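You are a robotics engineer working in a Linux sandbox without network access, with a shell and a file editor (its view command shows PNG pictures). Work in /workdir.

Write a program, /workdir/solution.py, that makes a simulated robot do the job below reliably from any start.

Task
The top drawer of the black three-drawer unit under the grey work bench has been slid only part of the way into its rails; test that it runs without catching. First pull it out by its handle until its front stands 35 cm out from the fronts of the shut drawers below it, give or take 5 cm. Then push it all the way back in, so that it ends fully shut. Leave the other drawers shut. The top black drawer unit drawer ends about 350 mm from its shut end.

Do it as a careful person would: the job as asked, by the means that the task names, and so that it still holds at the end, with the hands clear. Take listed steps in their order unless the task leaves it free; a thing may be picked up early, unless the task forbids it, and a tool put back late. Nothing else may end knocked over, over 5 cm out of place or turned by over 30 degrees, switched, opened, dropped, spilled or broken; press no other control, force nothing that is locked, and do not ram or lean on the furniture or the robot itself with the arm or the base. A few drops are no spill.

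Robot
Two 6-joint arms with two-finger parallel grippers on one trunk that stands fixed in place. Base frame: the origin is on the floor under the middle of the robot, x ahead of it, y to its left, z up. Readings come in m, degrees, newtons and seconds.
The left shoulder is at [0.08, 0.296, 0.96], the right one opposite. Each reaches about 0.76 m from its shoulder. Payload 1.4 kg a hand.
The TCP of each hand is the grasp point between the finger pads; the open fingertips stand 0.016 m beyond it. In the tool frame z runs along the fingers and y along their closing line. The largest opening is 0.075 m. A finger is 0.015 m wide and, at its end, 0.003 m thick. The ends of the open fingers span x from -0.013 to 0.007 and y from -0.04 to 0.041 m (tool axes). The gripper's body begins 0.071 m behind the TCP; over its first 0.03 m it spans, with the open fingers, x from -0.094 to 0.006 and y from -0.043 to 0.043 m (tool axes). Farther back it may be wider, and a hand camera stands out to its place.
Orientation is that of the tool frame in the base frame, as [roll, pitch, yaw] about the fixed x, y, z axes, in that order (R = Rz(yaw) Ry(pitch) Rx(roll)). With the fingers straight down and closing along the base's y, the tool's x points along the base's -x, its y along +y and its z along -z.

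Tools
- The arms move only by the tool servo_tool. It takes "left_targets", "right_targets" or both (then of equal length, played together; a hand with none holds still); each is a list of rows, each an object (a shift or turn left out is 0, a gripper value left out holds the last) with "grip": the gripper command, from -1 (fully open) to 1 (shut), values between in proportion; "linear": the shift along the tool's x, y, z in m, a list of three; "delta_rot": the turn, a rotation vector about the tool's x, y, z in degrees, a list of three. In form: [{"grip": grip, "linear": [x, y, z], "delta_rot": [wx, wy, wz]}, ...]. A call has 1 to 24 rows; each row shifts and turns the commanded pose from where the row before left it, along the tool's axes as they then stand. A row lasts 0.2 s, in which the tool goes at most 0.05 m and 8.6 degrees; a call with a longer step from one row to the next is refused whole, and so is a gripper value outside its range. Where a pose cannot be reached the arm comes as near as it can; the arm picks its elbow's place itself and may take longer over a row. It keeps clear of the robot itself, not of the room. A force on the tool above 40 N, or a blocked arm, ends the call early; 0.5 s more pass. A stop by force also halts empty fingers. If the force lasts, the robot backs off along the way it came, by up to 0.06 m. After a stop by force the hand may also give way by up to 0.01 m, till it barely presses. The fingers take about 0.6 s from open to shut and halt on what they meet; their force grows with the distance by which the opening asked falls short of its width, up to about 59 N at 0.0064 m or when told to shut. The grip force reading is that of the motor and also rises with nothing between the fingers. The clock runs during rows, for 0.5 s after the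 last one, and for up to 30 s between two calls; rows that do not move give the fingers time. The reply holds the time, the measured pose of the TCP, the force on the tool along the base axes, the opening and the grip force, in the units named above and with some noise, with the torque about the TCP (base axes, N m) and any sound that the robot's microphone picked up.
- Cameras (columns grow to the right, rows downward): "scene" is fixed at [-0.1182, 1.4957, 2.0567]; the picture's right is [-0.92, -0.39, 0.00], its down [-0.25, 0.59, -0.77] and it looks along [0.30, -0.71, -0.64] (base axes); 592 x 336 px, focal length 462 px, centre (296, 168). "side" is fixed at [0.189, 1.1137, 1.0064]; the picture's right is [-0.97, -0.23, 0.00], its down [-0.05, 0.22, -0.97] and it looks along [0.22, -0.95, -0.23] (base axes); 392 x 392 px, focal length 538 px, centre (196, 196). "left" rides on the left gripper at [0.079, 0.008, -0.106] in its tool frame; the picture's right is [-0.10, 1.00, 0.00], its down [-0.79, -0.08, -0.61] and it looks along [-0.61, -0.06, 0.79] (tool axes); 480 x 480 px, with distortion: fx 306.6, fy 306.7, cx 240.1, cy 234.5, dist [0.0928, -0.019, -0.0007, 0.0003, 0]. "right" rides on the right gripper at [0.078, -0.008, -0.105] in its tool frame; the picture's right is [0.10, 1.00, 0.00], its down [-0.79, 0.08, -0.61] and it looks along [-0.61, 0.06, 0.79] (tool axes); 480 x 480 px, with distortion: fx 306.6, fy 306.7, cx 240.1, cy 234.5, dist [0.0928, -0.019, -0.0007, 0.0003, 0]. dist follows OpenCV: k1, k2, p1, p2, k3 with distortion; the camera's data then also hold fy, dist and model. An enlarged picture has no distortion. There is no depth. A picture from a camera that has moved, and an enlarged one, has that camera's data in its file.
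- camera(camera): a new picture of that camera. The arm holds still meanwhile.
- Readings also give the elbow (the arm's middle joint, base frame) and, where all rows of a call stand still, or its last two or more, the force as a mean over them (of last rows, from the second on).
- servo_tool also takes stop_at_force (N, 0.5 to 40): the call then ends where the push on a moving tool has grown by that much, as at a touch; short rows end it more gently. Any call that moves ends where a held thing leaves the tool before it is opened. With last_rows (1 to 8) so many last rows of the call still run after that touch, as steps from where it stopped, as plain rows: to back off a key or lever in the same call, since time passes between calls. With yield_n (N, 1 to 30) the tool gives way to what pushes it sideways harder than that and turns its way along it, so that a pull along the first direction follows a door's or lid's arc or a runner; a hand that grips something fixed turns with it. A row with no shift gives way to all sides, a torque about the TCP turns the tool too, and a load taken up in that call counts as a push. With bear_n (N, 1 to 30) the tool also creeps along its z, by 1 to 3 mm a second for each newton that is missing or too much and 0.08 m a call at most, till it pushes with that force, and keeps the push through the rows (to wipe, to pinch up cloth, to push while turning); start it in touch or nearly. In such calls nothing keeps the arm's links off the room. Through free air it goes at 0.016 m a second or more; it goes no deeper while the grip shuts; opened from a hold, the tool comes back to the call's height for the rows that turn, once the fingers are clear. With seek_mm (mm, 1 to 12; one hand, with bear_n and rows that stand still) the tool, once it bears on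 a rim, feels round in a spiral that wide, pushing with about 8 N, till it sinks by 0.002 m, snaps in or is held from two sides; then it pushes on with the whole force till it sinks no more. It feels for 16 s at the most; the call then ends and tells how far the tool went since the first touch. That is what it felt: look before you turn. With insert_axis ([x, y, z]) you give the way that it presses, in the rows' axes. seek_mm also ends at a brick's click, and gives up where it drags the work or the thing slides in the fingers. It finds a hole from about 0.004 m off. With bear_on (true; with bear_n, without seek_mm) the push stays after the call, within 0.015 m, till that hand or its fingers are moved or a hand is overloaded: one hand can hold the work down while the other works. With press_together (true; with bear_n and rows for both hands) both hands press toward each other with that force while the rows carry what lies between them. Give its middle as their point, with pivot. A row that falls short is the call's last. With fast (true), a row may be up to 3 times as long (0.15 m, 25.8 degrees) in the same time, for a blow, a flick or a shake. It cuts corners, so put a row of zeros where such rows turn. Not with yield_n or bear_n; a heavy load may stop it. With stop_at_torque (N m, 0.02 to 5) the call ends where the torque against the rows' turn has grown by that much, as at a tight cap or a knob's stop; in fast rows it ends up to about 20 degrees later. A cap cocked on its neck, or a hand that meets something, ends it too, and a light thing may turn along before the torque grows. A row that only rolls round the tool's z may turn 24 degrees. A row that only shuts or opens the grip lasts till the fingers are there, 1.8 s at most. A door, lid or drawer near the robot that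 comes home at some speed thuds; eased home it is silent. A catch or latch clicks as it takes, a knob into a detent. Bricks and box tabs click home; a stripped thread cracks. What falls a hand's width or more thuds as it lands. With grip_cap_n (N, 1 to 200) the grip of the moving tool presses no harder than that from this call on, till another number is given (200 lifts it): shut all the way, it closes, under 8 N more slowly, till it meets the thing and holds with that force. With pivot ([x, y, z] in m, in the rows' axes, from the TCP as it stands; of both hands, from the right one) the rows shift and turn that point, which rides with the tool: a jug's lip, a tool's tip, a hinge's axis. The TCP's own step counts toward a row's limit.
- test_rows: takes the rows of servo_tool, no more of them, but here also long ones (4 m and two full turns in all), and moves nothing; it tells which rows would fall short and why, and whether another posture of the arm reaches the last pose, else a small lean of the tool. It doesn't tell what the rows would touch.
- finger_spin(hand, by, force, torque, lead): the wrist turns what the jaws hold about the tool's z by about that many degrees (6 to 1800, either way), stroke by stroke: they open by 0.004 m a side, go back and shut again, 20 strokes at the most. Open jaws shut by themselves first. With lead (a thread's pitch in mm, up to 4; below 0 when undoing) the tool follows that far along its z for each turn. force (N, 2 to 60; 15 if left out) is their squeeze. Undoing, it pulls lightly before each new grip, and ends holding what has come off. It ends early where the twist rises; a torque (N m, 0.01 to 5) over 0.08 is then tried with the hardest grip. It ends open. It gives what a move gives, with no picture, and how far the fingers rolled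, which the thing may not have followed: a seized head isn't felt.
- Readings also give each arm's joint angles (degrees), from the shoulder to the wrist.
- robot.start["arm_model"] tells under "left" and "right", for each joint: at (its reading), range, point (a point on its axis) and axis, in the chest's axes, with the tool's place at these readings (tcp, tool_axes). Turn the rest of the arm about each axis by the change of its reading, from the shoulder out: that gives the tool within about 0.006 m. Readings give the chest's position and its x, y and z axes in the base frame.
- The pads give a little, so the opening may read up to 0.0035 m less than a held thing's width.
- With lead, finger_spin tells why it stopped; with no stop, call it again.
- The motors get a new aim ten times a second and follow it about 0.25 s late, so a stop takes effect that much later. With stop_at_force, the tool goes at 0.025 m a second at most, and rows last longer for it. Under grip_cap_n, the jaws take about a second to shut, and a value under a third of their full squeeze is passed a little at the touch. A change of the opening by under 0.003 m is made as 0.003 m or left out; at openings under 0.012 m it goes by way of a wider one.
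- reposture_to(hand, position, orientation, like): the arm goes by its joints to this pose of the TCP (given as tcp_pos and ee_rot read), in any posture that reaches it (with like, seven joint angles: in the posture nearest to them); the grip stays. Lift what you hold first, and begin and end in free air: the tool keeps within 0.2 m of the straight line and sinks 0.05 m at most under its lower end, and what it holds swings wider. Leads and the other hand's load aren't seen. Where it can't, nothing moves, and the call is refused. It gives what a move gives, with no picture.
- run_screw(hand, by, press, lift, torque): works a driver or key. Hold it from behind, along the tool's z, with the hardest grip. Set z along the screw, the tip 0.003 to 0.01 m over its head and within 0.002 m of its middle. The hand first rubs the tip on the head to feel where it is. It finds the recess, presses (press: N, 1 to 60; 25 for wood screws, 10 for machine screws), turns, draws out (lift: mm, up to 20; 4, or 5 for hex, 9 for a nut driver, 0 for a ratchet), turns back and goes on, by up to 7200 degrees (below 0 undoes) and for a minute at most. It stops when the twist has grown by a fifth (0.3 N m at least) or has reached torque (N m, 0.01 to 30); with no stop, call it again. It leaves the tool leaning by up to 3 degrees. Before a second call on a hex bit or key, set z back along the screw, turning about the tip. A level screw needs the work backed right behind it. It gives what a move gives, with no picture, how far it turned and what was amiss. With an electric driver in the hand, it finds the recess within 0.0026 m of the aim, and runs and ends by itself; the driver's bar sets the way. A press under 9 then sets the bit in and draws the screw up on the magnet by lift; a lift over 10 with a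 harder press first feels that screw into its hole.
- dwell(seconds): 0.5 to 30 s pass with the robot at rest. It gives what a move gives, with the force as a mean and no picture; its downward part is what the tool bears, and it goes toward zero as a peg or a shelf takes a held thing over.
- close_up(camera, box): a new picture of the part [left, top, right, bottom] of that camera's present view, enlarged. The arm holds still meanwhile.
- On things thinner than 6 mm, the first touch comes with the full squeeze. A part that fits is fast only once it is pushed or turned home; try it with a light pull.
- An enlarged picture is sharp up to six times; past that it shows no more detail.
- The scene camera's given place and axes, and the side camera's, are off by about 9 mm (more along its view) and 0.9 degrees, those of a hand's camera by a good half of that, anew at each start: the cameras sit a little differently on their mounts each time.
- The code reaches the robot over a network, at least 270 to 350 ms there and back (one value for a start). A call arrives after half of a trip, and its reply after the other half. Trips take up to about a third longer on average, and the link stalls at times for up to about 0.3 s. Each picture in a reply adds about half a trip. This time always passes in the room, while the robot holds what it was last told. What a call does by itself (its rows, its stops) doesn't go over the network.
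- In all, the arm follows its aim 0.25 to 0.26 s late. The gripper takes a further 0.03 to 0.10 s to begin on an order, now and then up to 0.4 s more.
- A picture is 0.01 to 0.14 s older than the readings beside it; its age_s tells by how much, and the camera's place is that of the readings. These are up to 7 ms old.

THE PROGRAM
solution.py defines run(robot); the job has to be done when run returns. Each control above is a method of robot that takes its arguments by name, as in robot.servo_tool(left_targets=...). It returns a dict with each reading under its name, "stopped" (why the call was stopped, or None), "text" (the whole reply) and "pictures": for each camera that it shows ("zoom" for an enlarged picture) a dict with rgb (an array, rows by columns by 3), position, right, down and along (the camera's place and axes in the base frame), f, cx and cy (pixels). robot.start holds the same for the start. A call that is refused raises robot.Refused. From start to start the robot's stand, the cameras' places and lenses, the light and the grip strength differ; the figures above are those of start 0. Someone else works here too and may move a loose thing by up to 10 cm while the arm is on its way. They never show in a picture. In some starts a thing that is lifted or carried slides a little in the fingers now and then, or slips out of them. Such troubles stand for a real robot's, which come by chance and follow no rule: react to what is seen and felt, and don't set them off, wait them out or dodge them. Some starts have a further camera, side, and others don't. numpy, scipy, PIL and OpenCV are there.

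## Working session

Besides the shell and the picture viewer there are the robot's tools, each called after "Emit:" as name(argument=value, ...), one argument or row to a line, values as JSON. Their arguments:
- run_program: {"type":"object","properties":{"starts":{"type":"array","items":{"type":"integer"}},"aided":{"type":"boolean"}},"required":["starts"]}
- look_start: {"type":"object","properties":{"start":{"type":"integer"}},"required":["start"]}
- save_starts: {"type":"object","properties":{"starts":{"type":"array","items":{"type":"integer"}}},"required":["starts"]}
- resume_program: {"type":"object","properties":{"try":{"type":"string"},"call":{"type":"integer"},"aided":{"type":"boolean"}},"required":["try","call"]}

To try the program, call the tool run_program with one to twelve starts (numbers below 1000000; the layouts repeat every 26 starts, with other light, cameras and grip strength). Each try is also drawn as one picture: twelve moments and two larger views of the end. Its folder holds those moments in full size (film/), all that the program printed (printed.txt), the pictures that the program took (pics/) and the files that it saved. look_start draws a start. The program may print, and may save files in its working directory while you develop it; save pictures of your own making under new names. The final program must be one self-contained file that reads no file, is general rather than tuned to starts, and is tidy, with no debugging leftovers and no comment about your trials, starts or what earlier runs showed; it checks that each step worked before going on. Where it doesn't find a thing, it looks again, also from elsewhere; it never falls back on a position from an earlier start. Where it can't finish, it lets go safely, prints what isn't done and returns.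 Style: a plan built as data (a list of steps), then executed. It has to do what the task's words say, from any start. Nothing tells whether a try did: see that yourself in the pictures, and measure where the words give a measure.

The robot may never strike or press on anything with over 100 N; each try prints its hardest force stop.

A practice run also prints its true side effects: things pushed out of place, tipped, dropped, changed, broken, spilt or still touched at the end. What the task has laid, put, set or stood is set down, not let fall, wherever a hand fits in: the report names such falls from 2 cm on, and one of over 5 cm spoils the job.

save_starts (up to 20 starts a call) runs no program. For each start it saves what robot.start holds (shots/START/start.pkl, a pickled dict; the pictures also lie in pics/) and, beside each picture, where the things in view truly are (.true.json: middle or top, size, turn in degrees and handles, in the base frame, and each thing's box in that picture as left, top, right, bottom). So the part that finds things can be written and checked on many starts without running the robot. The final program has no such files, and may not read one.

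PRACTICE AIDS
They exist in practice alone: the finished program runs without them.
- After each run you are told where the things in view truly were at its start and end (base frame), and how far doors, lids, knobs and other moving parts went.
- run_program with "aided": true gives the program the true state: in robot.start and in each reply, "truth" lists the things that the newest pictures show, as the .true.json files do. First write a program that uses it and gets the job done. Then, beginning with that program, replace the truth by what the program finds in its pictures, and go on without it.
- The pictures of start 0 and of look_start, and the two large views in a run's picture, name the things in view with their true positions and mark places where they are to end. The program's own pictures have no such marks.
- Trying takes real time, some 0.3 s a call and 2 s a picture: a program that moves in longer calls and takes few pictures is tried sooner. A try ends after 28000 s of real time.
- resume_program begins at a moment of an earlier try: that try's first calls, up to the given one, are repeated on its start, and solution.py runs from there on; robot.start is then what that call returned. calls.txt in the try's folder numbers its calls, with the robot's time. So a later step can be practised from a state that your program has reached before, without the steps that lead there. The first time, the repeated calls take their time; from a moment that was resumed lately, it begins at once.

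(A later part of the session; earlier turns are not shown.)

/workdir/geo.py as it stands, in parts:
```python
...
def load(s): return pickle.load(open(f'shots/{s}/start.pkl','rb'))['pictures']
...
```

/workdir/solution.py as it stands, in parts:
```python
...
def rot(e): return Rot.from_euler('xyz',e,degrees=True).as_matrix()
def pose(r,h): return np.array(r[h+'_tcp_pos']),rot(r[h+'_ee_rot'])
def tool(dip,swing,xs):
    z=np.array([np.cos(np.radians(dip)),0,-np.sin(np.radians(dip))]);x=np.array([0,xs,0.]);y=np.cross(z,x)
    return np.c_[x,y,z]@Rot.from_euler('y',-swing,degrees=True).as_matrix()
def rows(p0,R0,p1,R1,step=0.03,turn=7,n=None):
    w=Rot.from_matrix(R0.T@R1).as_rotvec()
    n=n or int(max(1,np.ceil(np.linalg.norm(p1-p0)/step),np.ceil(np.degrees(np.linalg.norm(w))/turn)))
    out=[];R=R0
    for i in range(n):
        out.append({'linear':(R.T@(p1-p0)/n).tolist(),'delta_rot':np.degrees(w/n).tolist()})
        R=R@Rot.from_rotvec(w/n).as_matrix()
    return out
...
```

```bash
cd /workdir; cut -c1-330 runs/004_start1/printed.txt; ls runs/004_start1 runs/004_start1/pics
```

```text
[{'name': 'top black drawer unit drawer', 'centre': [0.614, -0.03, 0.571], 'handles': [[0.362, -0.03, 0.588]], 'moves': 'slides', 'axis': [-1.0, 0.0, 0.0], 'now': 0.2, 'shut_open': [0.0, 0.485]}, {'name': 'masking tape', 'centre': [0.578, -0.08, 0.565], 'size': [0.112, 0.112, 0.025], 'yaw': -90.0, 'tilt': 0, 'foot_top_z': [0.553
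zero 1.1 [0.335, -0.2107, 0.8162] [179.5, 0.4, 179.9] F [0.3, 0.9, -0.7] w 0.075 0.0 [15.4, 23.1, 0.0, 116.1, 40.3, 89.6, 15.5] None []
zero 2.4 [0.335, -0.2107, 0.8162] [179.5, 0.4, 179.9] F [-0.4, 0.7, 0.4] w 0.075 0.1 [15.4, 23.1, 0.0, 116.1, 40.3, 89.6, 15.5] None []
clock: 2.4
left_tcp_pos: [0.3799, 0.1068, 0.8507]
left_ee_rot: [179.7, 0.3, 179.7]
left_force: [-0.7, 0.6, -0.6]
left_mean force: [-0.18, 0.13, -0.21]
left_wrist_torque: [0.04, -0.06, -0.01]
left_grip_width: 0.075
left_grip_force: 0.0
left_joint angles: [28.2, 35.5, 0.0, 87.6, 56.7, 90.4, 27.9]
left_elbow: [0.213, 0.2181, 1.175]
right_tcp_pos: [0.335, -0.2107, 0.8162]
right_ee_rot: [179.5, 0.4, 179.9]
right_force: [-0.4, 0.7, 0.4]
right_mean force: [-0.15, -0.16, -0.08]
right_wrist_torque: [0.02, 0.04, 0.01]
right_grip_width: 0.075
right_grip_force: 0.1
right_joint angles: [15.4, 23.1, 0.0, 116.1, 40.3, 89.6, 15.5]
right_elbow: [0.179, -0.2669, 1.2031]
right joints allow a turn about the tool's z of: [100.0, -140.0]
chest position: [-0.0, -0.0, 0.9601]
chest axes: [[1.0, 0.0, 0.0], [0.0, 1.0, 0.0], [0.0, 0.0, 1.0]]
dict_keys(['stopped', 'text', 'clock', 'left_tcp_pos', 'left_ee_rot', 'left_force', 'left_mean force', 'left_wrist_torque', 'left_grip_width', 'left_grip_force', 'left_joint angles', 'left_elbow', 'right_tcp_pos', 'right_ee_rot', 'right_force', 'right_mean force', 'right_wrist_torque', 'right_grip_width', 'right_grip_force', 'ri
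park 4.9 [0.3295, 0.3308, 0.8479] [179.5, -0.5, -179.7] F [1.3, -0.5, -0.2] w 0.075 0.0 [-5.4, 17.1, 0.0, 116.2, 47.2, 90.6, -5.1] None []
move 8.6 [0.299, -0.0523, 0.752] [-165.4, 0.3, -90.6] F [1.2, -1.6, 0.4] w 0.075 0.1 [55.9, 35.6, 0.0, 116.6, 19.5, 102.0, -34.4] None []
[-165.    0.  -90.]
zero 9.9 [0.2989, -0.0524, 0.7516] [-165.4, 0.2, -90.5] F [-1.9, -2.9, 1.4] w 0.075 0.2 [55.9, 35.6, 0.0, 116.5, 19.5, 102.0, -34.5] None []
zero 11.2 [0.2989, -0.0524, 0.7516] [-165.4, 0.2, -90.5] F [-1.3, -3.1, 1.6] w 0.075 0.1 [55.9, 35.6, 0.0, 116.5, 19.5, 102.0, -34.5] None []
zero 12.5 [0.2989, -0.0524, 0.7516] [-165.4, 0.2, -90.5] F [-0.9, -2.9, 2.3] w 0.075 0.0 [55.9, 35.6, 0.0, 116.5, 19.5, 102.0, -34.5] None []
up4 13.6 [0.2983, -0.0529, 0.7518] [-165.5, 0.0, -90.5] F [-0.8, -2.1, -0.3] w 0.075 0.1 [55.9, 35.6, 0.0, 116.5, 19.7, 102.0, -34.5] None []
up4 14.9 [0.2967, -0.0541, 0.7524] [-165.8, -0.5, -90.3] F [0.4, 0.0, -2.0] w 0.075 0.0 [56.0, 35.5, 0.0, 116.4, 20.4, 102.0, -34.5] None []
up4 16.0 [0.2967, -0.054, 0.7552] [-165.9, -0.5, -90.3] F [1.2, -0.9, -2.4] w 0.075 0.1 [56.1, 35.1, 0.0, 116.3, 21.1, 102.0, -34.5] None []
up4 17.1 [0.2968, -0.0535, 0.7606] [-165.8, -0.5, -90.2] F [0.4, -0.9, -2.9] w 0.075 0.1 [56.1, 34.3, 0.0, 116.1, 22.0, 102.0, -34.6] None []
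down4 18.3 [0.2973, -0.0528, 0.7601] [-165.7, -0.3, -90.2] F [-1.0, -2.9, 0.9] w 0.075 0.0 [56.1, 34.3, 0.0, 116.1, 21.7, 102.0, -34.5] None []
down4 19.4 [0.2981, -0.0512, 0.7601] [-165.4, 0.1, -90.2] F [-0.4, -3.4, 2.5] w 0.075 0.1 [56.1, 34.4, 0.0, 116.1, 21.2, 102.0, -34.5] None []
down4 20.5 [0.2982, -0.0507, 0.756] [-165.4, 0.2, -90.2] F [-2.4, -2.7, 1.5] w 0.075 0.1 [56.1, 35.0, 0.0, 116.1, 20.5, 102.0, -34.5] None []
down4 21.6 [0.2985, -0.0505, 0.7523] [-165.4, 0.1, -90.2] F [1.4, -0.7, 0.8] w 0.075 0.1 [56.2, 35.7, 0.0, 116.2, 19.8, 102.0, -34.5] None []
taken dict_keys(['stopped', 'text', 'taken', 'truth', 'pictures'])
{'stopped': None, 'text': "right hand would fall short: row 8, 9, 10, 11, 12, 13, 14, 15, 16, 17, 18, 19, 20, 21 (row 8: the arm would meet the robot's body; short by 0.006 m and 0.0 degrees; no clear posture reaches the last pose from here)", 'right hand would fall short': "row 8, 9, 10, 11, 12, 13, 14, 15, 16, 17, 18, 19, 20, 
50 -20 right hand would fall short: row 8, 9, 10, 11, 12, 13, 14, 15, 16, 17, 18, 19, 20, 21 (row 8: the arm would meet the robot's body; short by 0.006 m and 0.0 degrees; no clear posture reaches the last pose from here)
50 0 right hand would fall short: row 5, 6, 7, 8, 9, 10, 11, 12, 13, 14, 15, 16, 17, 18, 19, 20, 21 (row 5: the arm would meet the robot's body; short by 0.01 m and 0.0 degrees; no clear posture reaches the last pose from here)
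50 20 right hand would fall short: row 3, 4, 5, 6, 7, 8, 9, 10, 11, 12, 13, 14, 15, 16, 17, 18, 19, 20, 21 (row 3: the arm would meet the robot's body; short by 0.004 m and 0.0 degrees; no clear posture reaches the last pose from here)
50 35 right hand would fall short: row 4, 5, 6, 7, 8, 9, 10, 11, 12, 13, 14, 15, 16, 17, 18, 19, 20, 21 (row 4: the arm would meet the robot's body; short by 0.008 m and 0.0 degrees; no clear posture reaches the last pose from here)
60 -20 right hand would fall short: row 10, 11, 12, 13, 14, 15, 16, 17, 18, 19, 20, 21 (row 10: the arm would meet the robot's body; short by 0.008 m and 0.0 degrees; no clear posture reaches the last pose from here)
60 0 right hand would fall short: row 7, 8, 9, 10, 11, 12, 13, 14, 15, 16, 17, 18, 19, 20, 21 (row 7: the arm would meet the robot's body; short by 0.004 m and 0.0 degrees; no clear posture reaches the last pose from here)
60 20 right hand would fall short: row 6, 7, 8, 9, 10, 11, 12, 13, 14, 15, 16, 17, 18, 19, 20, 21 (row 6: the arm would meet the robot's body; short by 0.011 m and 0.0 degrees; no clear posture reaches the last pose from here)
60 35 right hand would fall short: row 5, 6, 7, 8, 9, 10, 11, 12, 13, 14, 15, 16, 17, 18, 19, 20, 21 (row 5: the arm would meet the robot's body; short by 0.004 m and 0.0 degrees; no clear posture reaches the last pose from here)
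70 -20 right hand would fall short: row 12, 13, 14, 15, 16, 17, 18, 19, 20, 21 (row 12: the arm would meet the robot's body; short by 0.005 m and 0.0 degrees; no clear posture reaches the last pose from here)
70 0 right hand would fall short: row 10, 11, 12, 13, 14, 15, 16, 17, 18, 19, 20, 21 (row 10: the arm would meet the robot's body; short by 0.004 m and 0.0 degrees; no clear posture reaches the last pose from here)
70 20 right hand would fall short: row 9, 10, 11, 12, 13, 14, 15, 16, 17, 18, 19, 20, 21 (row 9: the arm would meet the robot's body; short by 0.01 m and 0.0 degrees; no clear posture reaches the last pose from here)
70 35 right hand would fall short: row 8, 9, 10, 11, 12, 13, 14, 15, 16, 17, 18, 19, 20, 21 (row 8: the arm would meet the robot's body; short by 0.007 m and 0.0 degrees; no clear posture reaches the last pose from here)
80 -20 right hand would fall short: row 15, 16, 17, 18, 19, 20, 21 (row 15: the arm would meet the robot's body; short by 0.009 m and 0.0 degrees; no clear posture reaches the last pose from here; it does with the tool turned by [2.0, 28.0, -10.0] degrees about the base axes)
80 0 right hand would fall short: row 14, 15, 16, 17, 18, 19, 20, 21 (row 14: the arm would meet the robot's body; short by 0.012 m and 0.0 degrees; no clear posture reaches the last pose from here; it does with the tool turned by [0.0, 30.0, 0.0] degrees about the base axes)
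80 20 right hand would fall short: row 12, 13, 14, 15, 16, 17, 18, 19, 20, 21 (row 12: the arm would meet the robot's body; short by 0.006 m and 0.0 degrees; no clear posture reaches the last pose from here; it does with the tool turned by [-2.0, 28.0, 10.0] degrees about the base axes)
80 35 right hand would fall short: row 11, 12, 13, 14, 15, 16, 17, 18, 19, 20, 21 (row 11: the arm would meet the robot's body; short by 0.006 m and 0.0 degrees; no clear posture reaches the last pose from here)
90 -20 right hand would fall short: row 17, 18, 19, 20, 21 (row 17: the arm would meet the robot's body; short by 0.004 m and 0.0 degrees; no clear posture reaches the last pose from here; it does with the tool turned by [0.0, 14.0, -5.0] degrees about the base axes)
90 0 right hand would fall short: row 17, 18, 19, 20, 21 (row 17: the arm would meet the robot's body; short by 0.012 m and 0.0 degrees; no clear posture reaches the last pose from here; it does with the tool turned by [-21.0, 21.0, 0.0] degrees about the base axes)
90 20 right hand would fall short: row 15, 16, 17, 18, 19, 20, 21 (row 15: the arm would meet the robot's body; short by 0.004 m and 0.0 degrees; no clear posture reaches the last pose from here; it does with the tool turned by [-21.0, 20.0, 7.0] degrees about the base axes)
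90 35 right hand would fall short: row 14, 15, 16, 17, 18, 19, 20, 21 (row 14: the arm would meet the robot's body; short by 0.004 m and 0.0 degrees; no clear posture reaches the last pose from here; it does with the tool turned by [-21.0, 17.0, 12.0] degrees about the base axes)
runs/004_start1:
calls.txt
film
film.png
pics
printed.txt
solution.py

runs/004_start1/pics:
000_left.json
000_left.png
000_right.json
000_right.png
000_scene.json
000_scene.png
000_side.json
000_side.png
019_right.json
019_right.png
```

View /workdir/runs/004_start1/film.png

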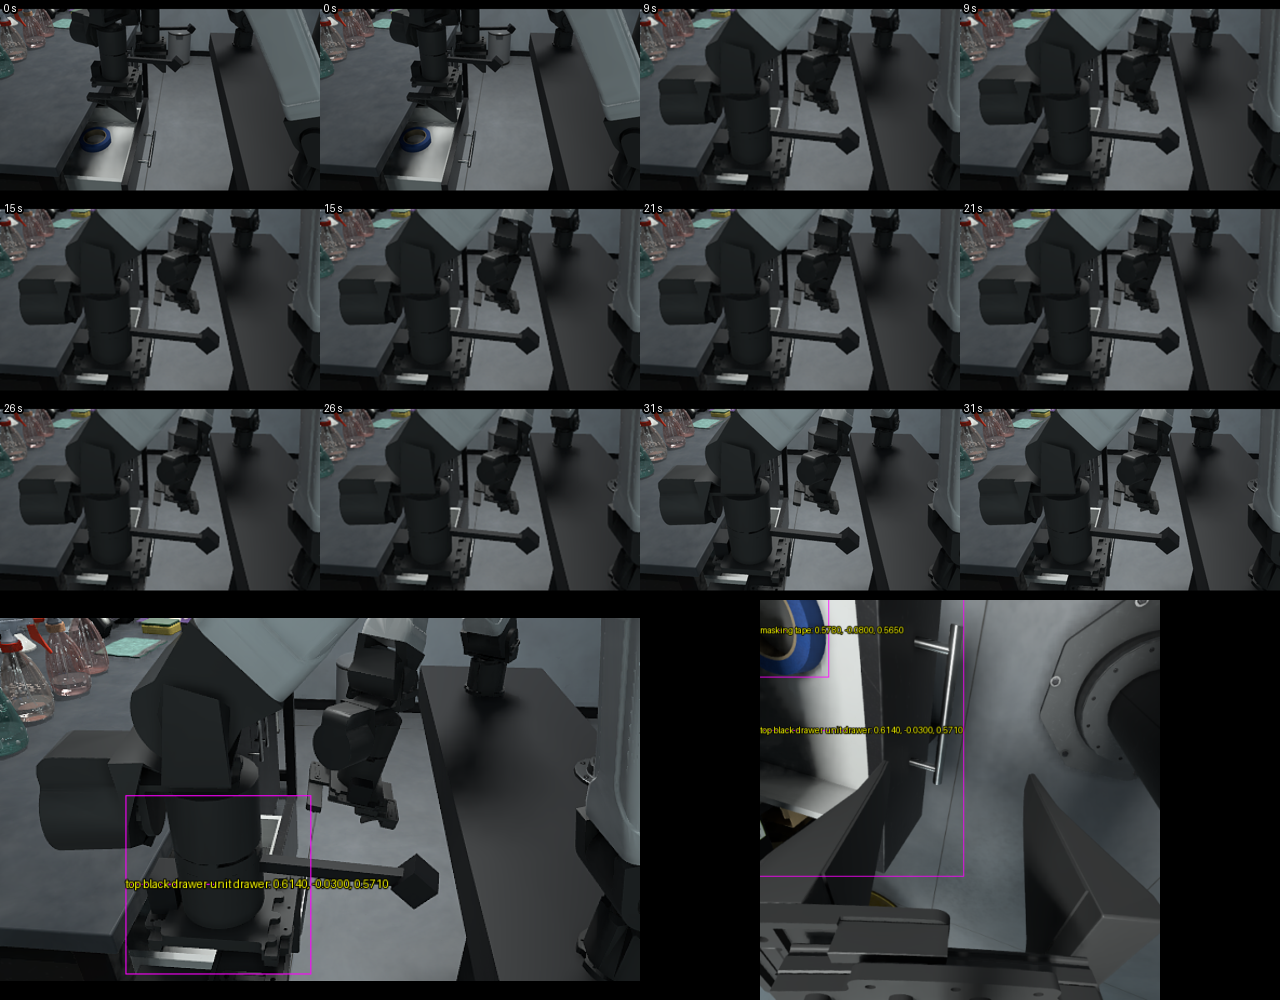

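```bash
cd /workdir; cat >> common.txt <<'E'
class Arm:
    def __init__(s,robot,h):
        s.robot=robot;s.h=h;s.r=robot.start;s.p,s.R=pose(s.r,h)
    def go(s,p,R,grip=None,step=0.03,turn=7,tag='',**kw):
        p=np.array(p,float);rs=rows(s.p,s.R,p,R,step,turn)
        if grip is not None: rs[0]['grip']=grip
        for i in range(0,len(rs),24):
            s.r=s.robot.servo_tool(**{s.h+'_targets':rs[i:i+24]},**kw)
            if s.r['stopped']:break
        s.p,s.R=p,R
        mp,mR=pose(s.r,s.h)
        extra={k:v for k,v in s.r.items() if not k.startswith(('left_','right_','chest')) and k not in('text','pictures','truth','clock','stopped') and 'allow' not in k}
        print(tag,s.r['clock'],'p',mp,'err',((mp-p)*1000).round(0),np.degrees(Rot.from_matrix(mR@R.T).as_rotvec()).round(1),'F',s.r[s.h+'_force'],'w',s.r[s.h+'_grip_width'],s.r[s.h+'_grip_force'],np.round(s.r[s.h+'_joint angles']),s.r['stopped'],extra)
        return s.r
LOG=[]
def snap(robot,cam,arm=None,box=None,tag=''):
    r=robot.close_up(camera=cam,box=box) if box else robot.camera(camera=cam)
    p=list(r['pictures'].values())[0]
    LOG.append(dict(cam=cam,pic=p,tag=tag,truth=r.get('truth'),read={k:v for k,v in arm.r.items() if k!='pictures'} if arm else None))
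    pickle.dump(LOG,open('log.pkl','wb'))
    return p
def zoom_at(robot,cam,X,half,tag=''):
    p=robot.start['pictures'][cam];d=np.array(X)-p['position'];z=d@p['along']
    u=p['cx']+p['f']*(d@p['right'])/z;v=p['cy']+p['f']*(d@p['down'])/z
    H,W=p['rgb'].shape[:2];u=np.clip(u,half,W-half);v=np.clip(v,half,H-half)
    return snap(robot,cam,None,[int(u-half),int(v-half),int(u+half),int(v+half)],tag)
E
cat common.txt > solution.py; cat >> solution.py <<'E'
def run(robot):
    H=np.array(robot.start['truth'][0]['handles'][0])
    h,o,s=('left','right',1) if H[1]>0 else ('right','left',-1)
    a=Arm(robot,h);b=Arm(robot,o)
    b.go([0.33,-s*0.33,0.95],rot([180,0,180]),tag='park')
    sw=0 if H[0]<0.39 else 25
    G=H+[0,s*0.02,0]
    a.go([0.31,s*0.1,0.78],tool(65,0,s),tag='look0');snap(robot,h,a,tag='look0')
    a.go([0.29,s*0.1,0.66],tool(65,0,s),tag='look1');snap(robot,h,a,tag='look1')
    a.go([0.28,s*0.12,0.56],tool(65,0,s),tag='look2',grip=1);snap(robot,h,a,tag='look2')
    a.go([0.30,s*0.1,0.70],tool(65,0,s),tag='look1')
    R=tool(72,sw,s);up=-tool(72,0,s)[:,2]
    a.go(G+up*0.10,R,grip=0,tag='hover');snap(robot,h,a,tag='hover')
    a.go(G+up*0.04,R,tag='near');snap(robot,h,a,tag='near');zoom_at(robot,'side',G+[0,0,.05],60)
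    a.go(G,R,step=0.008,tag='at');snap(robot,h,a,tag='at');zoom_at(robot,'side',G+[0,0,.05],60)
    a.go(G,R,grip=1,tag='shut');snap(robot,h,a,tag='shut')
    d1=90 if H[0]<0.39 else 80
    for k in (1,2,3):
        a.go(G-[0.05*k,0,0],tool(72+(d1-72)*k/3,sw,s),step=0.008,tag='pull')
    snap(robot,h,a,tag='out');print(LOG[-1]['truth'][0]['now']);zoom_at(robot,'side',G+[-.15,0,.1],100)
    for x,d in ((-0.1,76),(-0.03,68),(0.04,56),(0.1,45),(0.15,38),(0.18,36)):
        a.go(G+[x,0,0],tool(d,sw,s),step=0.008,tag='push')
    snap(robot,h,a,tag='push');print(LOG[-1]['truth'][0]['now'])
    for x in (0.19,0.2,0.21,0.22,0.23):
        a.go(G+[x,0,0],tool(36,sw,s),step=0.003,tag='home')
    snap(robot,h,a,tag='home');print(LOG[-1]['truth'][0]['now']);zoom_at(robot,'side',G+[.15,0,.1],100)
    a.go(pose(a.r,h)[0],a.R,tag='relax')
    a.go(a.p,a.R,grip=0.1,tag='open')
    a.go(a.p-0.1*a.R[:,2],a.R,tag='back',step=0.015);snap(robot,h,a,tag='back')
    a.go([H[0]-0.02,s*0.1,0.62],tool(45,0,s),tag='check',grip=1);snap(robot,h,a,tag='check')
E
```

```text
(no output)
```

Emit:
run_program(
  starts=[4,8,0],
  aided=true,
)

```text
start 4: the program ran to its end; ended at 63 s after 43 calls; force stops 1, the hardest at 40 N; side effects: none; picture: runs/005_start4/film.png
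truly, at the start (base frame, m): top black drawer unit drawer middle [0.664, 0.02, 0.571], slid to 0.2 (shut 0.0, open 0.485); masking tape middle [0.628, -0.03, 0.565], turned -90.0 degrees
truly, at the end (base frame, m): top black drawer unit drawer middle [0.664, 0.02, 0.571], slid to 0.2 (shut 0.0, open 0.485); masking tape middle [0.628, -0.03, 0.565], turned -90.0 degrees
truly, parts that move: top black drawer unit drawer slides from 0 (shut) to 485 (open) mm: 200 at the start, 200 to 200 on the way, 200 at the end; middle black drawer unit drawer slides from 0 (shut) to 485 (open) mm: 0 at the start, 0 to 0 on the way, 0 at the end; trigger turns from 0 (shut) to 20 (open) degrees: -0 at the start, -0 to -0 on the way, -0 at the end; green bottle's nozzle turns from 0 (shut) to 90 (open) degrees: 90 at the start, 90 to 90 on the way, 90 at the end
5. -51.] None {}
push 38.3 p [0.459  0.0211 0.6818] err [  7. -19.  94.] [-0.2  0.4 -0.3] F [-3.3, 2.4, 1.6] w 0.0 43.8 [ 39.  56.   0. 113. -30.  89. -58.] None {}
push 40.8 p [0.5178 0.0203 0.6814] err [  6. -20.  93.] [ 0.1  0.6 -0.2] F [-3.0, 1.0, 2.1] w 0.0 43.9 [ 36.  63.   0. 105. -38.  92. -65.] None {}
push 43.1 p [0.5685 0.0203 0.6823] err [  7. -20.  94.] [-0.2  0.4 -0.1] F [-5.0, 2.9, 7.2] w 0.0 43.9 [ 34.  70.   0.  95. -41.  92. -70.] None {}
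push 44.8 p [0.6025 0.0203 0.686 ] err [ 11. -20.  98.] [-0.5 -0.4  0.3] F [-4.8, 2.0, 4.1] w 0.0 43.9 [ 32.  74.   0.  87. -39.  92. -72.] None {}
0.2
home 47.0 p [0.6123 0.0195 0.6865] err [ 10. -20.  99.] [-0.5 -0.4  0.3] F [-5.9, 2.9, 4.6] w 0.0 44.3 [ 31.  75.   0.  84. -37.  91. -72.] None {}
home 48.7 p [0.6207 0.02   0.6859] err [  9. -20.  98.] [-0.4 -0.   0.2] F [-5.7, 3.2, 3.7] w 0.0 43.8 [ 30.  76.   0.  81. -34.  90. -72.] None {}
home 50.4 p [0.6238 0.0217 0.6826] err [  2. -18.  95.] [0.9 0.1 1.3] F [-17.9, 6.0, 9.9] w 0.0 43.5 [ 31.  77.   0.  79. -33.  92. -72.] None {}
home 51.9 p [0.6222 0.027  0.6781] err [-10. -13.  90.] [2.3 0.7 3.2] F [1.3, 0.1, -1.2] w 0.0 0.1 [ 31.  77.   0.  78. -31.  94. -72.] stopped in row 4 (left hand): the force on the tool passed its limit at 40 N (the readings are from after the stop); the commanded pose is now the measured one {'stops so far': '1, the hardest at 40 N', 'stopped in row 4 (left hand)': 'the force on the tool passed its limit at 40 N (the readings are from after the stop); the commanded pose is now the measured one'}
home 53.6 p [0.6238 0.0268 0.6778] err [-18. -13.  90.] [3.4 0.8 3.7] F [-24.1, 9.7, 12.6] w 0.0 0.1 [ 31.  77.   0.  77. -30.  96. -72.] None {'stops so far': '1, the hardest at 40 N'}
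0.2
relax 56.4 p [0.5895 0.0191 0.7195] err [-34.  -8.  42.] [5.  7.7 2.3] F [-4.9, 1.5, -4.2] w 0.0 0.1 [ 33.  65.   0.  86. -20.  94. -70.] None {'stops so far': '1, the hardest at 40 N'}
open 57.7 p [0.577  0.021  0.7087] err [-47.  -6.  31.] [ 6.3 10.4  2.5] F [-5.7, -0.9, -4.8] w 0.0334 0.0 [ 34.  65.   0.  87. -17.  95. -69.] None {'stops so far': '1, the hardest at 40 N'}
back 60.0 p [0.5417 0.0448 0.8195] err [ -9. -24.  88.] [1.6 0.7 2.4] F [5.0, -3.1, -2.9] w 0.034 0.1 [ 34.  42.   0. 113. -31.  96. -70.] None {'stops so far': '1, the hardest at 40 N'}
check 62.7 p [0.3845 0.071  0.7189] err [ -7. -29.  99.] [1.2 0.  2. ] F [-0.3, 3.2, 3.3] w 0.0 43.6 [ 53.  49.   0. 123. -21. 126. -45.] None {'stops so far': '1, the hardest at 40 N'}

start 8: the program ran to its end; ended at 63 s after 43 calls; force stops 2, the hardest at 40 N; side effects: none; picture: runs/005_start8/film.png
truly, at the start (base frame, m): top black drawer unit drawer middle [0.614, -0.03, 0.571], slid to 0.2 (shut 0.0, open 0.485); masking tape middle [0.578, -0.08, 0.565], turned -90.0 degrees
truly, at the end (base frame, m): top black drawer unit drawer middle [0.614, -0.03, 0.571], slid to 0.2 (shut 0.0, open 0.485); masking tape middle [0.578, -0.08, 0.565], turned -90.0 degrees
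truly, parts that move: top black drawer unit drawer slides from 0 (shut) to 485 (open) mm: 200 at the start, 200 to 200 on the way, 200 at the end; middle black drawer unit drawer slides from 0 (shut) to 485 (open) mm: 0 at the start, 0 to 0 on the way, 0 at the end; trigger turns from 0 (shut) to 20 (open) degrees: -0 at the start, -0 to -0 on the way, -0 at the end
. 20. 96.] [ 0.5 -0.4 -0.1] F [-5.8, -3.9, 5.3] w 0.0 39.4 [ 41.  73.   0.  85. -24. 122. -62.] None {}
0.2
home 46.8 p [ 0.5617 -0.0282  0.6849] err [10. 22. 97.] [ 0.7 -0.8 -0.2] F [-4.3, -2.9, 3.6] w 0.0 39.7 [ 41.  74.   0.  82. -23. 122. -63.] None {}
home 48.4 p [ 0.5684 -0.0294  0.6846] err [ 6. 21. 97.] [ 0.3 -0.5 -0.2] F [-8.6, -5.1, 5.1] w 0.0 39.5 [ 40.  75.   0.  80. -22. 122. -64.] None {}
home 50.1 p [ 0.5681 -0.0281  0.6814] err [-4. 22. 93.] [-1.5  0.6 -0.2] F [-19.9, -9.1, 10.9] w 0.0 39.1 [ 40.  76.   0.  77. -18. 122. -64.] None {}
home 51.9 p [ 0.5657 -0.0294  0.6777] err [-16.  21.  90.] [-3.6  1.8 -1. ] F [-1.9, 0.2, 1.6] w 0.0 0.1 [ 41.  77.   0.  75. -15. 124. -64.] stopped in row 4 (right hand): the force on the tool passed its limit at 40 N (the readings are from after the stop); the commanded pose is now the measured one {'stops so far': '1, the hardest at 40 N', 'stopped in row 4 (right hand)': 'the force on the tool passed its limit at 40 N (the readings are from after the stop); the commanded pose is now the measured one'}
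home 53.6 p [ 0.5657 -0.0291  0.6764] err [-26.  21.  88.] [-4.7  3.  -0.5] F [-10.9, -5.5, 5.9] w 0.0004 1.9 [ 41.  77.   0.  74. -13. 123. -64.] None {'stops so far': '1, the hardest at 40 N'}
0.2
relax 56.3 p [ 0.5575 -0.0262  0.6908] err [-8.  3. 14.] [-4.9  4.9 -0.1] F [-0.6, -0.8, 0.0] w 0.0 0.1 [ 41.  74.   0.  76.  -9. 123. -63.] stopped in row 4 (right hand): the force on the tool passed its limit at 40 N (the readings are from after the stop); the commanded pose is now the measured one {'stops so far': '2, the hardest at 40 N', 'stopped in row 4 (right hand)': 'the force on the tool passed its limit at 40 N (the readings are from after the stop); the commanded pose is now the measured one'}
open 57.5 p [ 0.5455 -0.0298  0.6798] err [-20.  -1.   3.] [-6.   7.6  0.1] F [-3.4, -0.8, 0.6] w 0.0338 0.1 [ 42.  74.   0.  77.  -7. 122. -62.] None {'stops so far': '2, the hardest at 40 N'}
back 59.7 p [ 0.4834 -0.0209  0.7527] err [-1.  8. 18.] [-5.1  5.2  0.3] F [3.5, 4.2, -3.4] w 0.034 0.0 [ 48.  56.   0.  97.  -8. 126. -57.] None {'stops so far': '2, the hardest at 40 N'}
check 62.7 p [ 0.3381 -0.0969  0.6641] err [-4.  3. 44.] [-4.6  3.6 -0.2] F [0.9, 1.9, -2.2] w 0.0 38.7 [ 57.  57.   0. 128. -28. 126. -42.] None {'right hand out of reach, approached as far as the arm can': "row 7 (row 7: the arm would meet the robot's body; short by 0.005 m and 0.0 degrees)", 'stops so far': '2, the hardest at 40 N'}

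start 0: the program ran to its end; ended at 60 s after 43 calls; force stops 2, the hardest at 42 N; side effects: none; picture: runs/005_start0/film.png
truly, at the start (base frame, m): top black drawer unit drawer middle [0.714, 0.02, 0.571], slid to 0.2 (shut 0.0, open 0.485); masking tape middle [0.678, -0.03, 0.565], turned -90.0 degrees
truly, at the end (base frame, m): top black drawer unit drawer middle [0.714, 0.02, 0.571], slid to 0.2 (shut 0.0, open 0.485); masking tape middle [0.678, -0.03, 0.565], turned -90.0 degrees
truly, parts that move: top black drawer unit drawer slides from 0 (shut) to 485 (open) mm: 200 at the start, 200 to 200 on the way, 200 at the end; middle black drawer unit drawer slides from 0 (shut) to 485 (open) mm: 0 at the start, 0 to 0 on the way, 0 at the end; trigger turns from 0 (shut) to 20 (open) degrees: -0 at the start, -0 to -0 on the way, -0 at the end
. -21.  96.] [-0.5 -0.1 -0.1] F [-4.6, 3.2, 4.1] w 0.0 45.5 [ 30.  76.   0.  80. -32.  89. -72.] None {}
push 43.4 p [0.6515 0.0191 0.6836] err [  9. -21.  96.] [-0.3 -0.5  0.1] F [-9.2, 3.8, 5.4] w 0.0 45.0 [ 29.  81.   0.  69. -28.  89. -73.] None {}
0.2
home 45.5 p [0.6614 0.0184 0.6844] err [  9. -22.  96.] [-0.4 -0.7  0.2] F [-6.3, 2.7, 2.8] w 0.0 45.4 [ 28.  82.   0.  65. -26.  89. -74.] None {}
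home 47.1 p [0.6646 0.0208 0.6825] err [  3. -19.  95.] [1.1 0.1 1.5] F [-23.6, 8.6, 10.3] w 0.0 45.6 [ 28.  83.   0.  63. -23.  90. -74.] None {}
home 48.3 p [0.6641 0.023  0.6807] err [ -8. -17.  93.] [2.  0.2 2.9] F [4.7, -2.7, -4.1] w 0.0 0.1 [ 29.  84.   0.  62. -22.  92. -73.] stopped in row 2 (left hand): the force on the tool passed its limit at 40 N (the readings are from after the stop); the commanded pose is now the measured one {'stops so far': '1, the hardest at 40 N', 'stopped in row 2 (left hand)': 'the force on the tool passed its limit at 40 N (the readings are from after the stop); the commanded pose is now the measured one'}
home 49.9 p [0.6641 0.0244 0.6787] err [-18. -16.  91.] [3.8 1.3 4. ] F [-25.7, 8.9, 11.5] w 0.0 0.0 [ 29.  84.   0.  60. -19.  94. -73.] None {'stops so far': '1, the hardest at 40 N'}
home 51.1 p [0.6608 0.0287 0.6729] err [-31. -11.  85.] [5.2 2.6 5.7] F [6.1, -4.6, -3.4] w 0.0 0.0 [ 30.  84.   0.  59. -16.  96. -73.] stopped in row 2 (left hand): the force on the tool passed its limit at 42 N (the readings are from after the stop); the commanded pose is now the measured one {'stops so far': '2, the hardest at 42 N', 'stopped in row 2 (left hand)': 'the force on the tool passed its limit at 42 N (the readings are from after the stop); the commanded pose is now the measured one'}
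0.2
relax 53.7 p [0.6279 0.0089 0.7393] err [-33. -20.  66.] [5.6 4.5 4. ] F [9.4, -6.3, -6.9] w 0.0 0.0 [ 33.  69.   0.  74. -14.  97. -71.] None {'stops so far': '2, the hardest at 42 N'}
open 54.9 p [0.6158 0.0125 0.7263] err [-45. -16.  53.] [6.8 7.3 4.6] F [-0.6, -1.9, -4.2] w 0.0337 0.0 [ 33.  69.   0.  75. -11.  97. -70.] None {'stops so far': '2, the hardest at 42 N'}
back 57.1 p [0.5615 0.0397 0.8121] err [-26. -31.  86.] [4.2 2.8 4.5] F [3.9, -2.6, -2.4] w 0.034 0.1 [ 34.  46.   0. 104. -22.  98. -70.] None {'stops so far': '2, the hardest at 42 N'}
check 59.9 p [0.4143 0.0624 0.7245] err [-28. -38. 105.] [3.7 1.4 4.1] F [-1.1, 1.5, 2.1] w 0.0 45.0 [ 51.  51.   0. 113. -10. 126. -46.] None {'stops so far': '2, the hardest at 42 N'}
```

```bash
cd /workdir; for s in 4 8 0; do head -7 runs/005_start$s/printed.txt | cut -c1-420; done; python3 -c "
import pickle,cv2,numpy as np
R=[]
for s in (8,4,0):
    L=pickle.load(open(f'runs/005_start{s}/log.pkl','rb'))
    R.append(np.hstack([l['pic']['rgb'][:,:,::-1] for l in L[:4]]))
cv2.imwrite('/tmp/a.png',np.vstack(R))"
```

```text
park 2.3 p [ 0.3288 -0.3289  0.9459] err [-1.  1. -4.] [ 0.2  0.8 -0.2] F [-3.1, 1.8, -3.1] w 0.075 0.1 [ -5.  10.   0. 101.  69.  90.  -5.] None {}
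look0 6.0 p [0.3089 0.1012 0.7777] err [-1.  1. -2.] [0.5 0.8 0.2] F [2.8, -2.2, -1.3] w 0.075 0.1 [ 54.  25.   0. 131.  10. 110. -39.] None {}
look1 8.3 p [0.2888 0.1006 0.6614] err [-1.  1.  1.] [ 0.1  0.4 -0.2] F [-0.5, 1.6, 3.3] w 0.075 0.0 [ 57.  50.   0. 132. -16. 110. -36.] None {}
look2 10.5 p [0.2892 0.0999 0.6516] err [  9. -20.  92.] [-0.3  0.  -0.1] F [0.7, 0.1, 2.0] w 0.0 41.5 [ 57.  52.   0. 132. -18. 110. -36.] None {'left hand out of reach, approached as far as the arm can': "row 1 (row 1: the arm would meet the robot's body; short by 0.016 m and 0.0 degrees)"}
look1 13.0 p [0.3064 0.0841 0.7855] err [  6. -16.  86.] [0.4 0.3 0. ] F [-0.4, -0.5, -2.3] w 0.0 41.5 [ 56.  25.   0. 128.  13. 110. -37.] None {}
hover 14.7 p [0.3873 0.0239 0.7757] err [  6. -16.  93.] [ 0.4 -0.1  0.3] F [-3.5, 1.8, 3.1] w 0.038 0.1 [ 42.  32.   0. 118.   0.  83. -50.] None {}
near 16.5 p [0.4063 0.0231 0.7197] err [  7. -17.  94.] [ 0.4 -0.2  0.4] F [-4.3, 2.6, 3.2] w 0.038 0.0 [ 40.  44.   0. 115.  -8.  82. -52.] None {}
park 2.6 p [0.3301 0.3306 0.9459] err [ 0.  1. -4.] [0.6 0.2 0.1] F [-3.8, -1.0, -3.0] w 0.075 0.1 [ -5.  10.   0. 101.  69.  91.  -5.] None {}
look0 6.2 p [ 0.3096 -0.1016  0.7769] err [-0. -2. -3.] [-0.2  0.8 -0.6] F [1.7, 1.4, -0.4] w 0.075 0.1 [ 53.  25.   0. 131.   9. 110. -39.] None {}
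look1 8.6 p [ 0.2904 -0.1015  0.6613] err [ 0. -2.  1.] [0.1 0.4 0.1] F [-0.8, -1.3, 3.3] w 0.075 0.2 [ 56.  50.   0. 132. -16. 110. -36.] None {}
look2 10.8 p [ 0.2893 -0.1032  0.6514] err [ 9. 17. 91.] [0.1 0.  0.1] F [-0.8, -1.1, 2.7] w 0.0 39.1 [ 57.  52.   0. 132. -19. 111. -36.] None {'right hand out of reach, approached as far as the arm can': "row 1 (row 1: the arm would meet the robot's body; short by 0.016 m and 0.0 degrees)"}
look1 13.2 p [ 0.3075 -0.0832  0.7866] err [ 8. 17. 87.] [-0.4  0.3 -0. ] F [0.3, 0.4, -2.2] w 0.0 39.3 [ 56.  25.   0. 127.  13. 110. -37.] None {}
hover 14.6 p [ 0.34   -0.0297  0.7771] err [ 9. 20. 94.] [ 0.4 -0.7 -0.1] F [-3.9, -6.4, 2.8] w 0.038 0.1 [ 54.  37.   0. 107.  24. 105. -37.] None {}
near 16.4 p [ 0.3572 -0.0304  0.7206] err [ 8. 20. 95.] [-0.1 -0.5 -0.2] F [-2.8, -3.2, 2.3] w 0.038 0.1 [ 52.  48.   0. 104.  17. 105. -39.] None {}
park 2.3 p [ 0.3289 -0.3296  0.945 ] err [-1.  0. -5.] [ 0.1  0.7 -0.2] F [-1.3, 1.6, -2.4] w 0.0751 0.0 [ -5.  10.   0. 101.  69.  90.  -5.] None {}
look0 5.9 p [0.3094 0.1016 0.7774] err [-1.  2. -3.] [0.3 0.9 0.4] F [1.4, -2.4, -2.0] w 0.0751 0.1 [ 53.  25.   0. 131.   9. 109. -39.] None {}
look1 8.2 p [0.2902 0.1009 0.6621] err [0. 1. 2.] [-0.2  0.2 -0. ] F [0.2, 2.8, 4.9] w 0.0751 0.0 [ 56.  49.   0. 132. -16. 110. -36.] None {}
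look2 10.2 p [0.289  0.1036 0.6506] err [  9. -16.  91.] [-0.2  0.1  0.1] F [-0.4, 1.2, 1.1] w 0.0 41.3 [ 56.  52.   0. 132. -19. 110. -36.] None {'left hand out of reach, approached as far as the arm can': "row 1 (row 1: the arm would meet the robot's body; short by 0.014 m and 0.0 degrees)"}
look1 12.6 p [0.3048 0.0857 0.7851] err [  5. -14.  85.] [0.4 0.5 0.1] F [-0.5, 1.3, -3.5] w 0.0 41.0 [ 56.  25.   0. 128.  13. 110. -37.] None {}
hover 14.4 p [0.4408 0.02   0.7775] err [ 10. -20.  94.] [-0.1 -0.5  0. ] F [-2.5, 1.0, 0.7] w 0.0381 0.1 [ 37.  38.   0. 106.   6.  81. -54.] None {}
near 16.1 p [0.455  0.0215 0.7189] err [  5. -19.  93.] [0.3 0.1 0.1] F [-5.4, 2.2, 2.9] w 0.0381 0.1 [ 36.  49.   0. 103.  -0.  80. -56.] None {}
```

View /tmp/a.png

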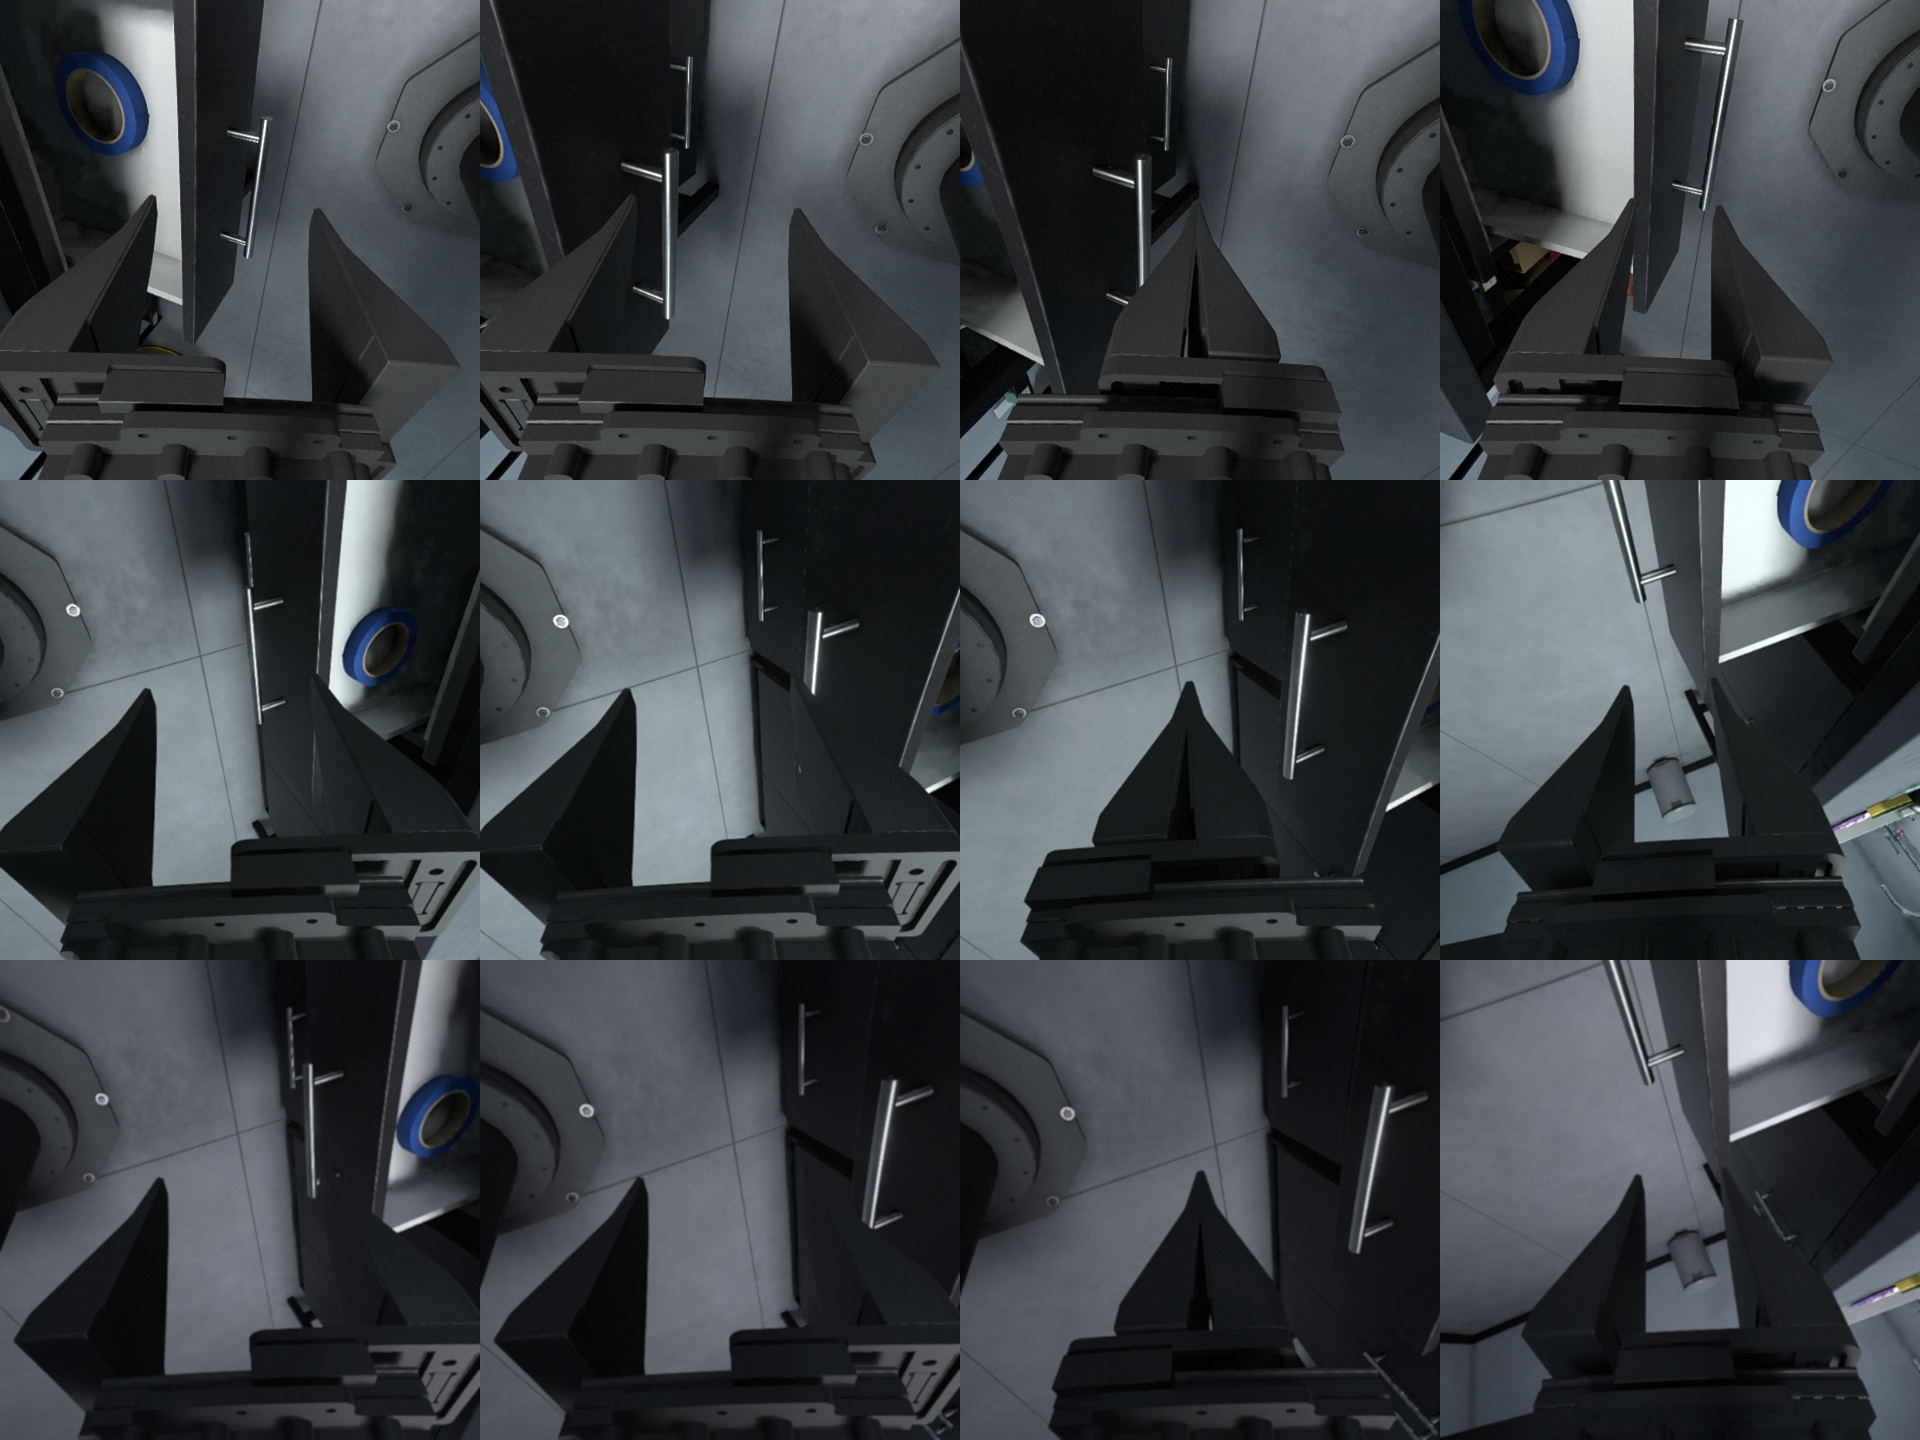

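```bash
cd /workdir; python3 - <<'E'
s=open('common.txt').read()
s=s.replace("""        return s.r
LOG""","""        if s.r['stopped'] or any('out of reach' in k for k in s.r): raise StopIteration
        return s.r
LOG""")
open('common.txt','w').write(s)
E
cat common.txt > solution.py; cat >> solution.py <<'E'
def run(robot):
    try: run2(robot)
    except StopIteration: print('abort')
def run2(robot):
    H=np.array(robot.start['truth'][0]['handles'][0])
    h,o,s=('left','right',1) if H[1]>0 else ('right','left',-1)
    a=Arm(robot,h);b=Arm(robot,o)
    b.go([0.33,-s*0.33,0.95],rot([180,0,180]),tag='park')
    sw=0 if H[0]<0.39 else 25
    G=H+[0,s*0.02,0]
    a.go([0.31,s*0.06,0.80],tool(65,0,s),tag='look0',grip=1);snap(robot,h,a,tag='look0')
    a.go([0.28,s*0.06,0.70],tool(72,0,s),tag='look1');snap(robot,h,a,tag='look1')
    a.go([0.28,s*0.06,0.62],tool(72,0,s),tag='look2');snap(robot,h,a,tag='look2')
    a.go([0.30,s*0.06,0.70],tool(72,0,s),tag='up')
    R=tool(72,sw,s);up=-tool(72,0,s)[:,2]
    a.go(G+up*0.10,tool(72,0,s),grip=0,tag='hover');snap(robot,h,a,tag='hover')
    a.go(G+up*0.04,R,tag='near');snap(robot,h,a,tag='near');zoom_at(robot,'side',G+[0,0,.05],60)
    a.go(G,R,step=0.008,tag='at');snap(robot,h,a,tag='at');zoom_at(robot,'side',G+[0,0,.05],60)
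    a.go(G,R,grip=1,tag='shut');snap(robot,h,a,tag='shut')
    if a.r[h+'_grip_width']<0.004: return
    d1=90 if H[0]<0.39 else 80
    for k in (1,2,3):
        a.go(G-[0.05*k,0,0],tool(72+(d1-72)*k/3,sw,s),step=0.008,tag='pull')
    snap(robot,h,a,tag='out');print(LOG[-1]['truth'][0]['now']);zoom_at(robot,'side',G+[-.15,0,.1],100)
    for x,d in ((-0.1,78),(-0.03,68),(0.04,56),(0.1,45),(0.15,38),(0.18,36)):
        a.go(G+[x,0,0],tool(d,sw,s),step=0.008,tag='push')
    snap(robot,h,a,tag='push');print(LOG[-1]['truth'][0]['now'])
    for x in (0.19,0.2,0.21,0.22,0.23):
        a.go(G+[x,0,0],tool(36,sw,s),step=0.003,tag='home')
        if a.r[h+'_force'][0]<-24: break
    snap(robot,h,a,tag='home');print(LOG[-1]['truth'][0]['now']);zoom_at(robot,'side',G+[.15,0,.1],100)
    a.go(pose(a.r,h)[0],a.R,tag='relax')
    a.go(a.p,a.R,grip=0.1,tag='open')
    a.go(a.p-0.1*a.R[:,2],a.R,tag='back',step=0.015);snap(robot,h,a,tag='back')
    a.go([H[0]+0.04,s*0.06,0.62],tool(60,0,s),tag='check',grip=1);snap(robot,h,a,tag='check')
    print('.'*1500)
E
```

```text
(no output)
```

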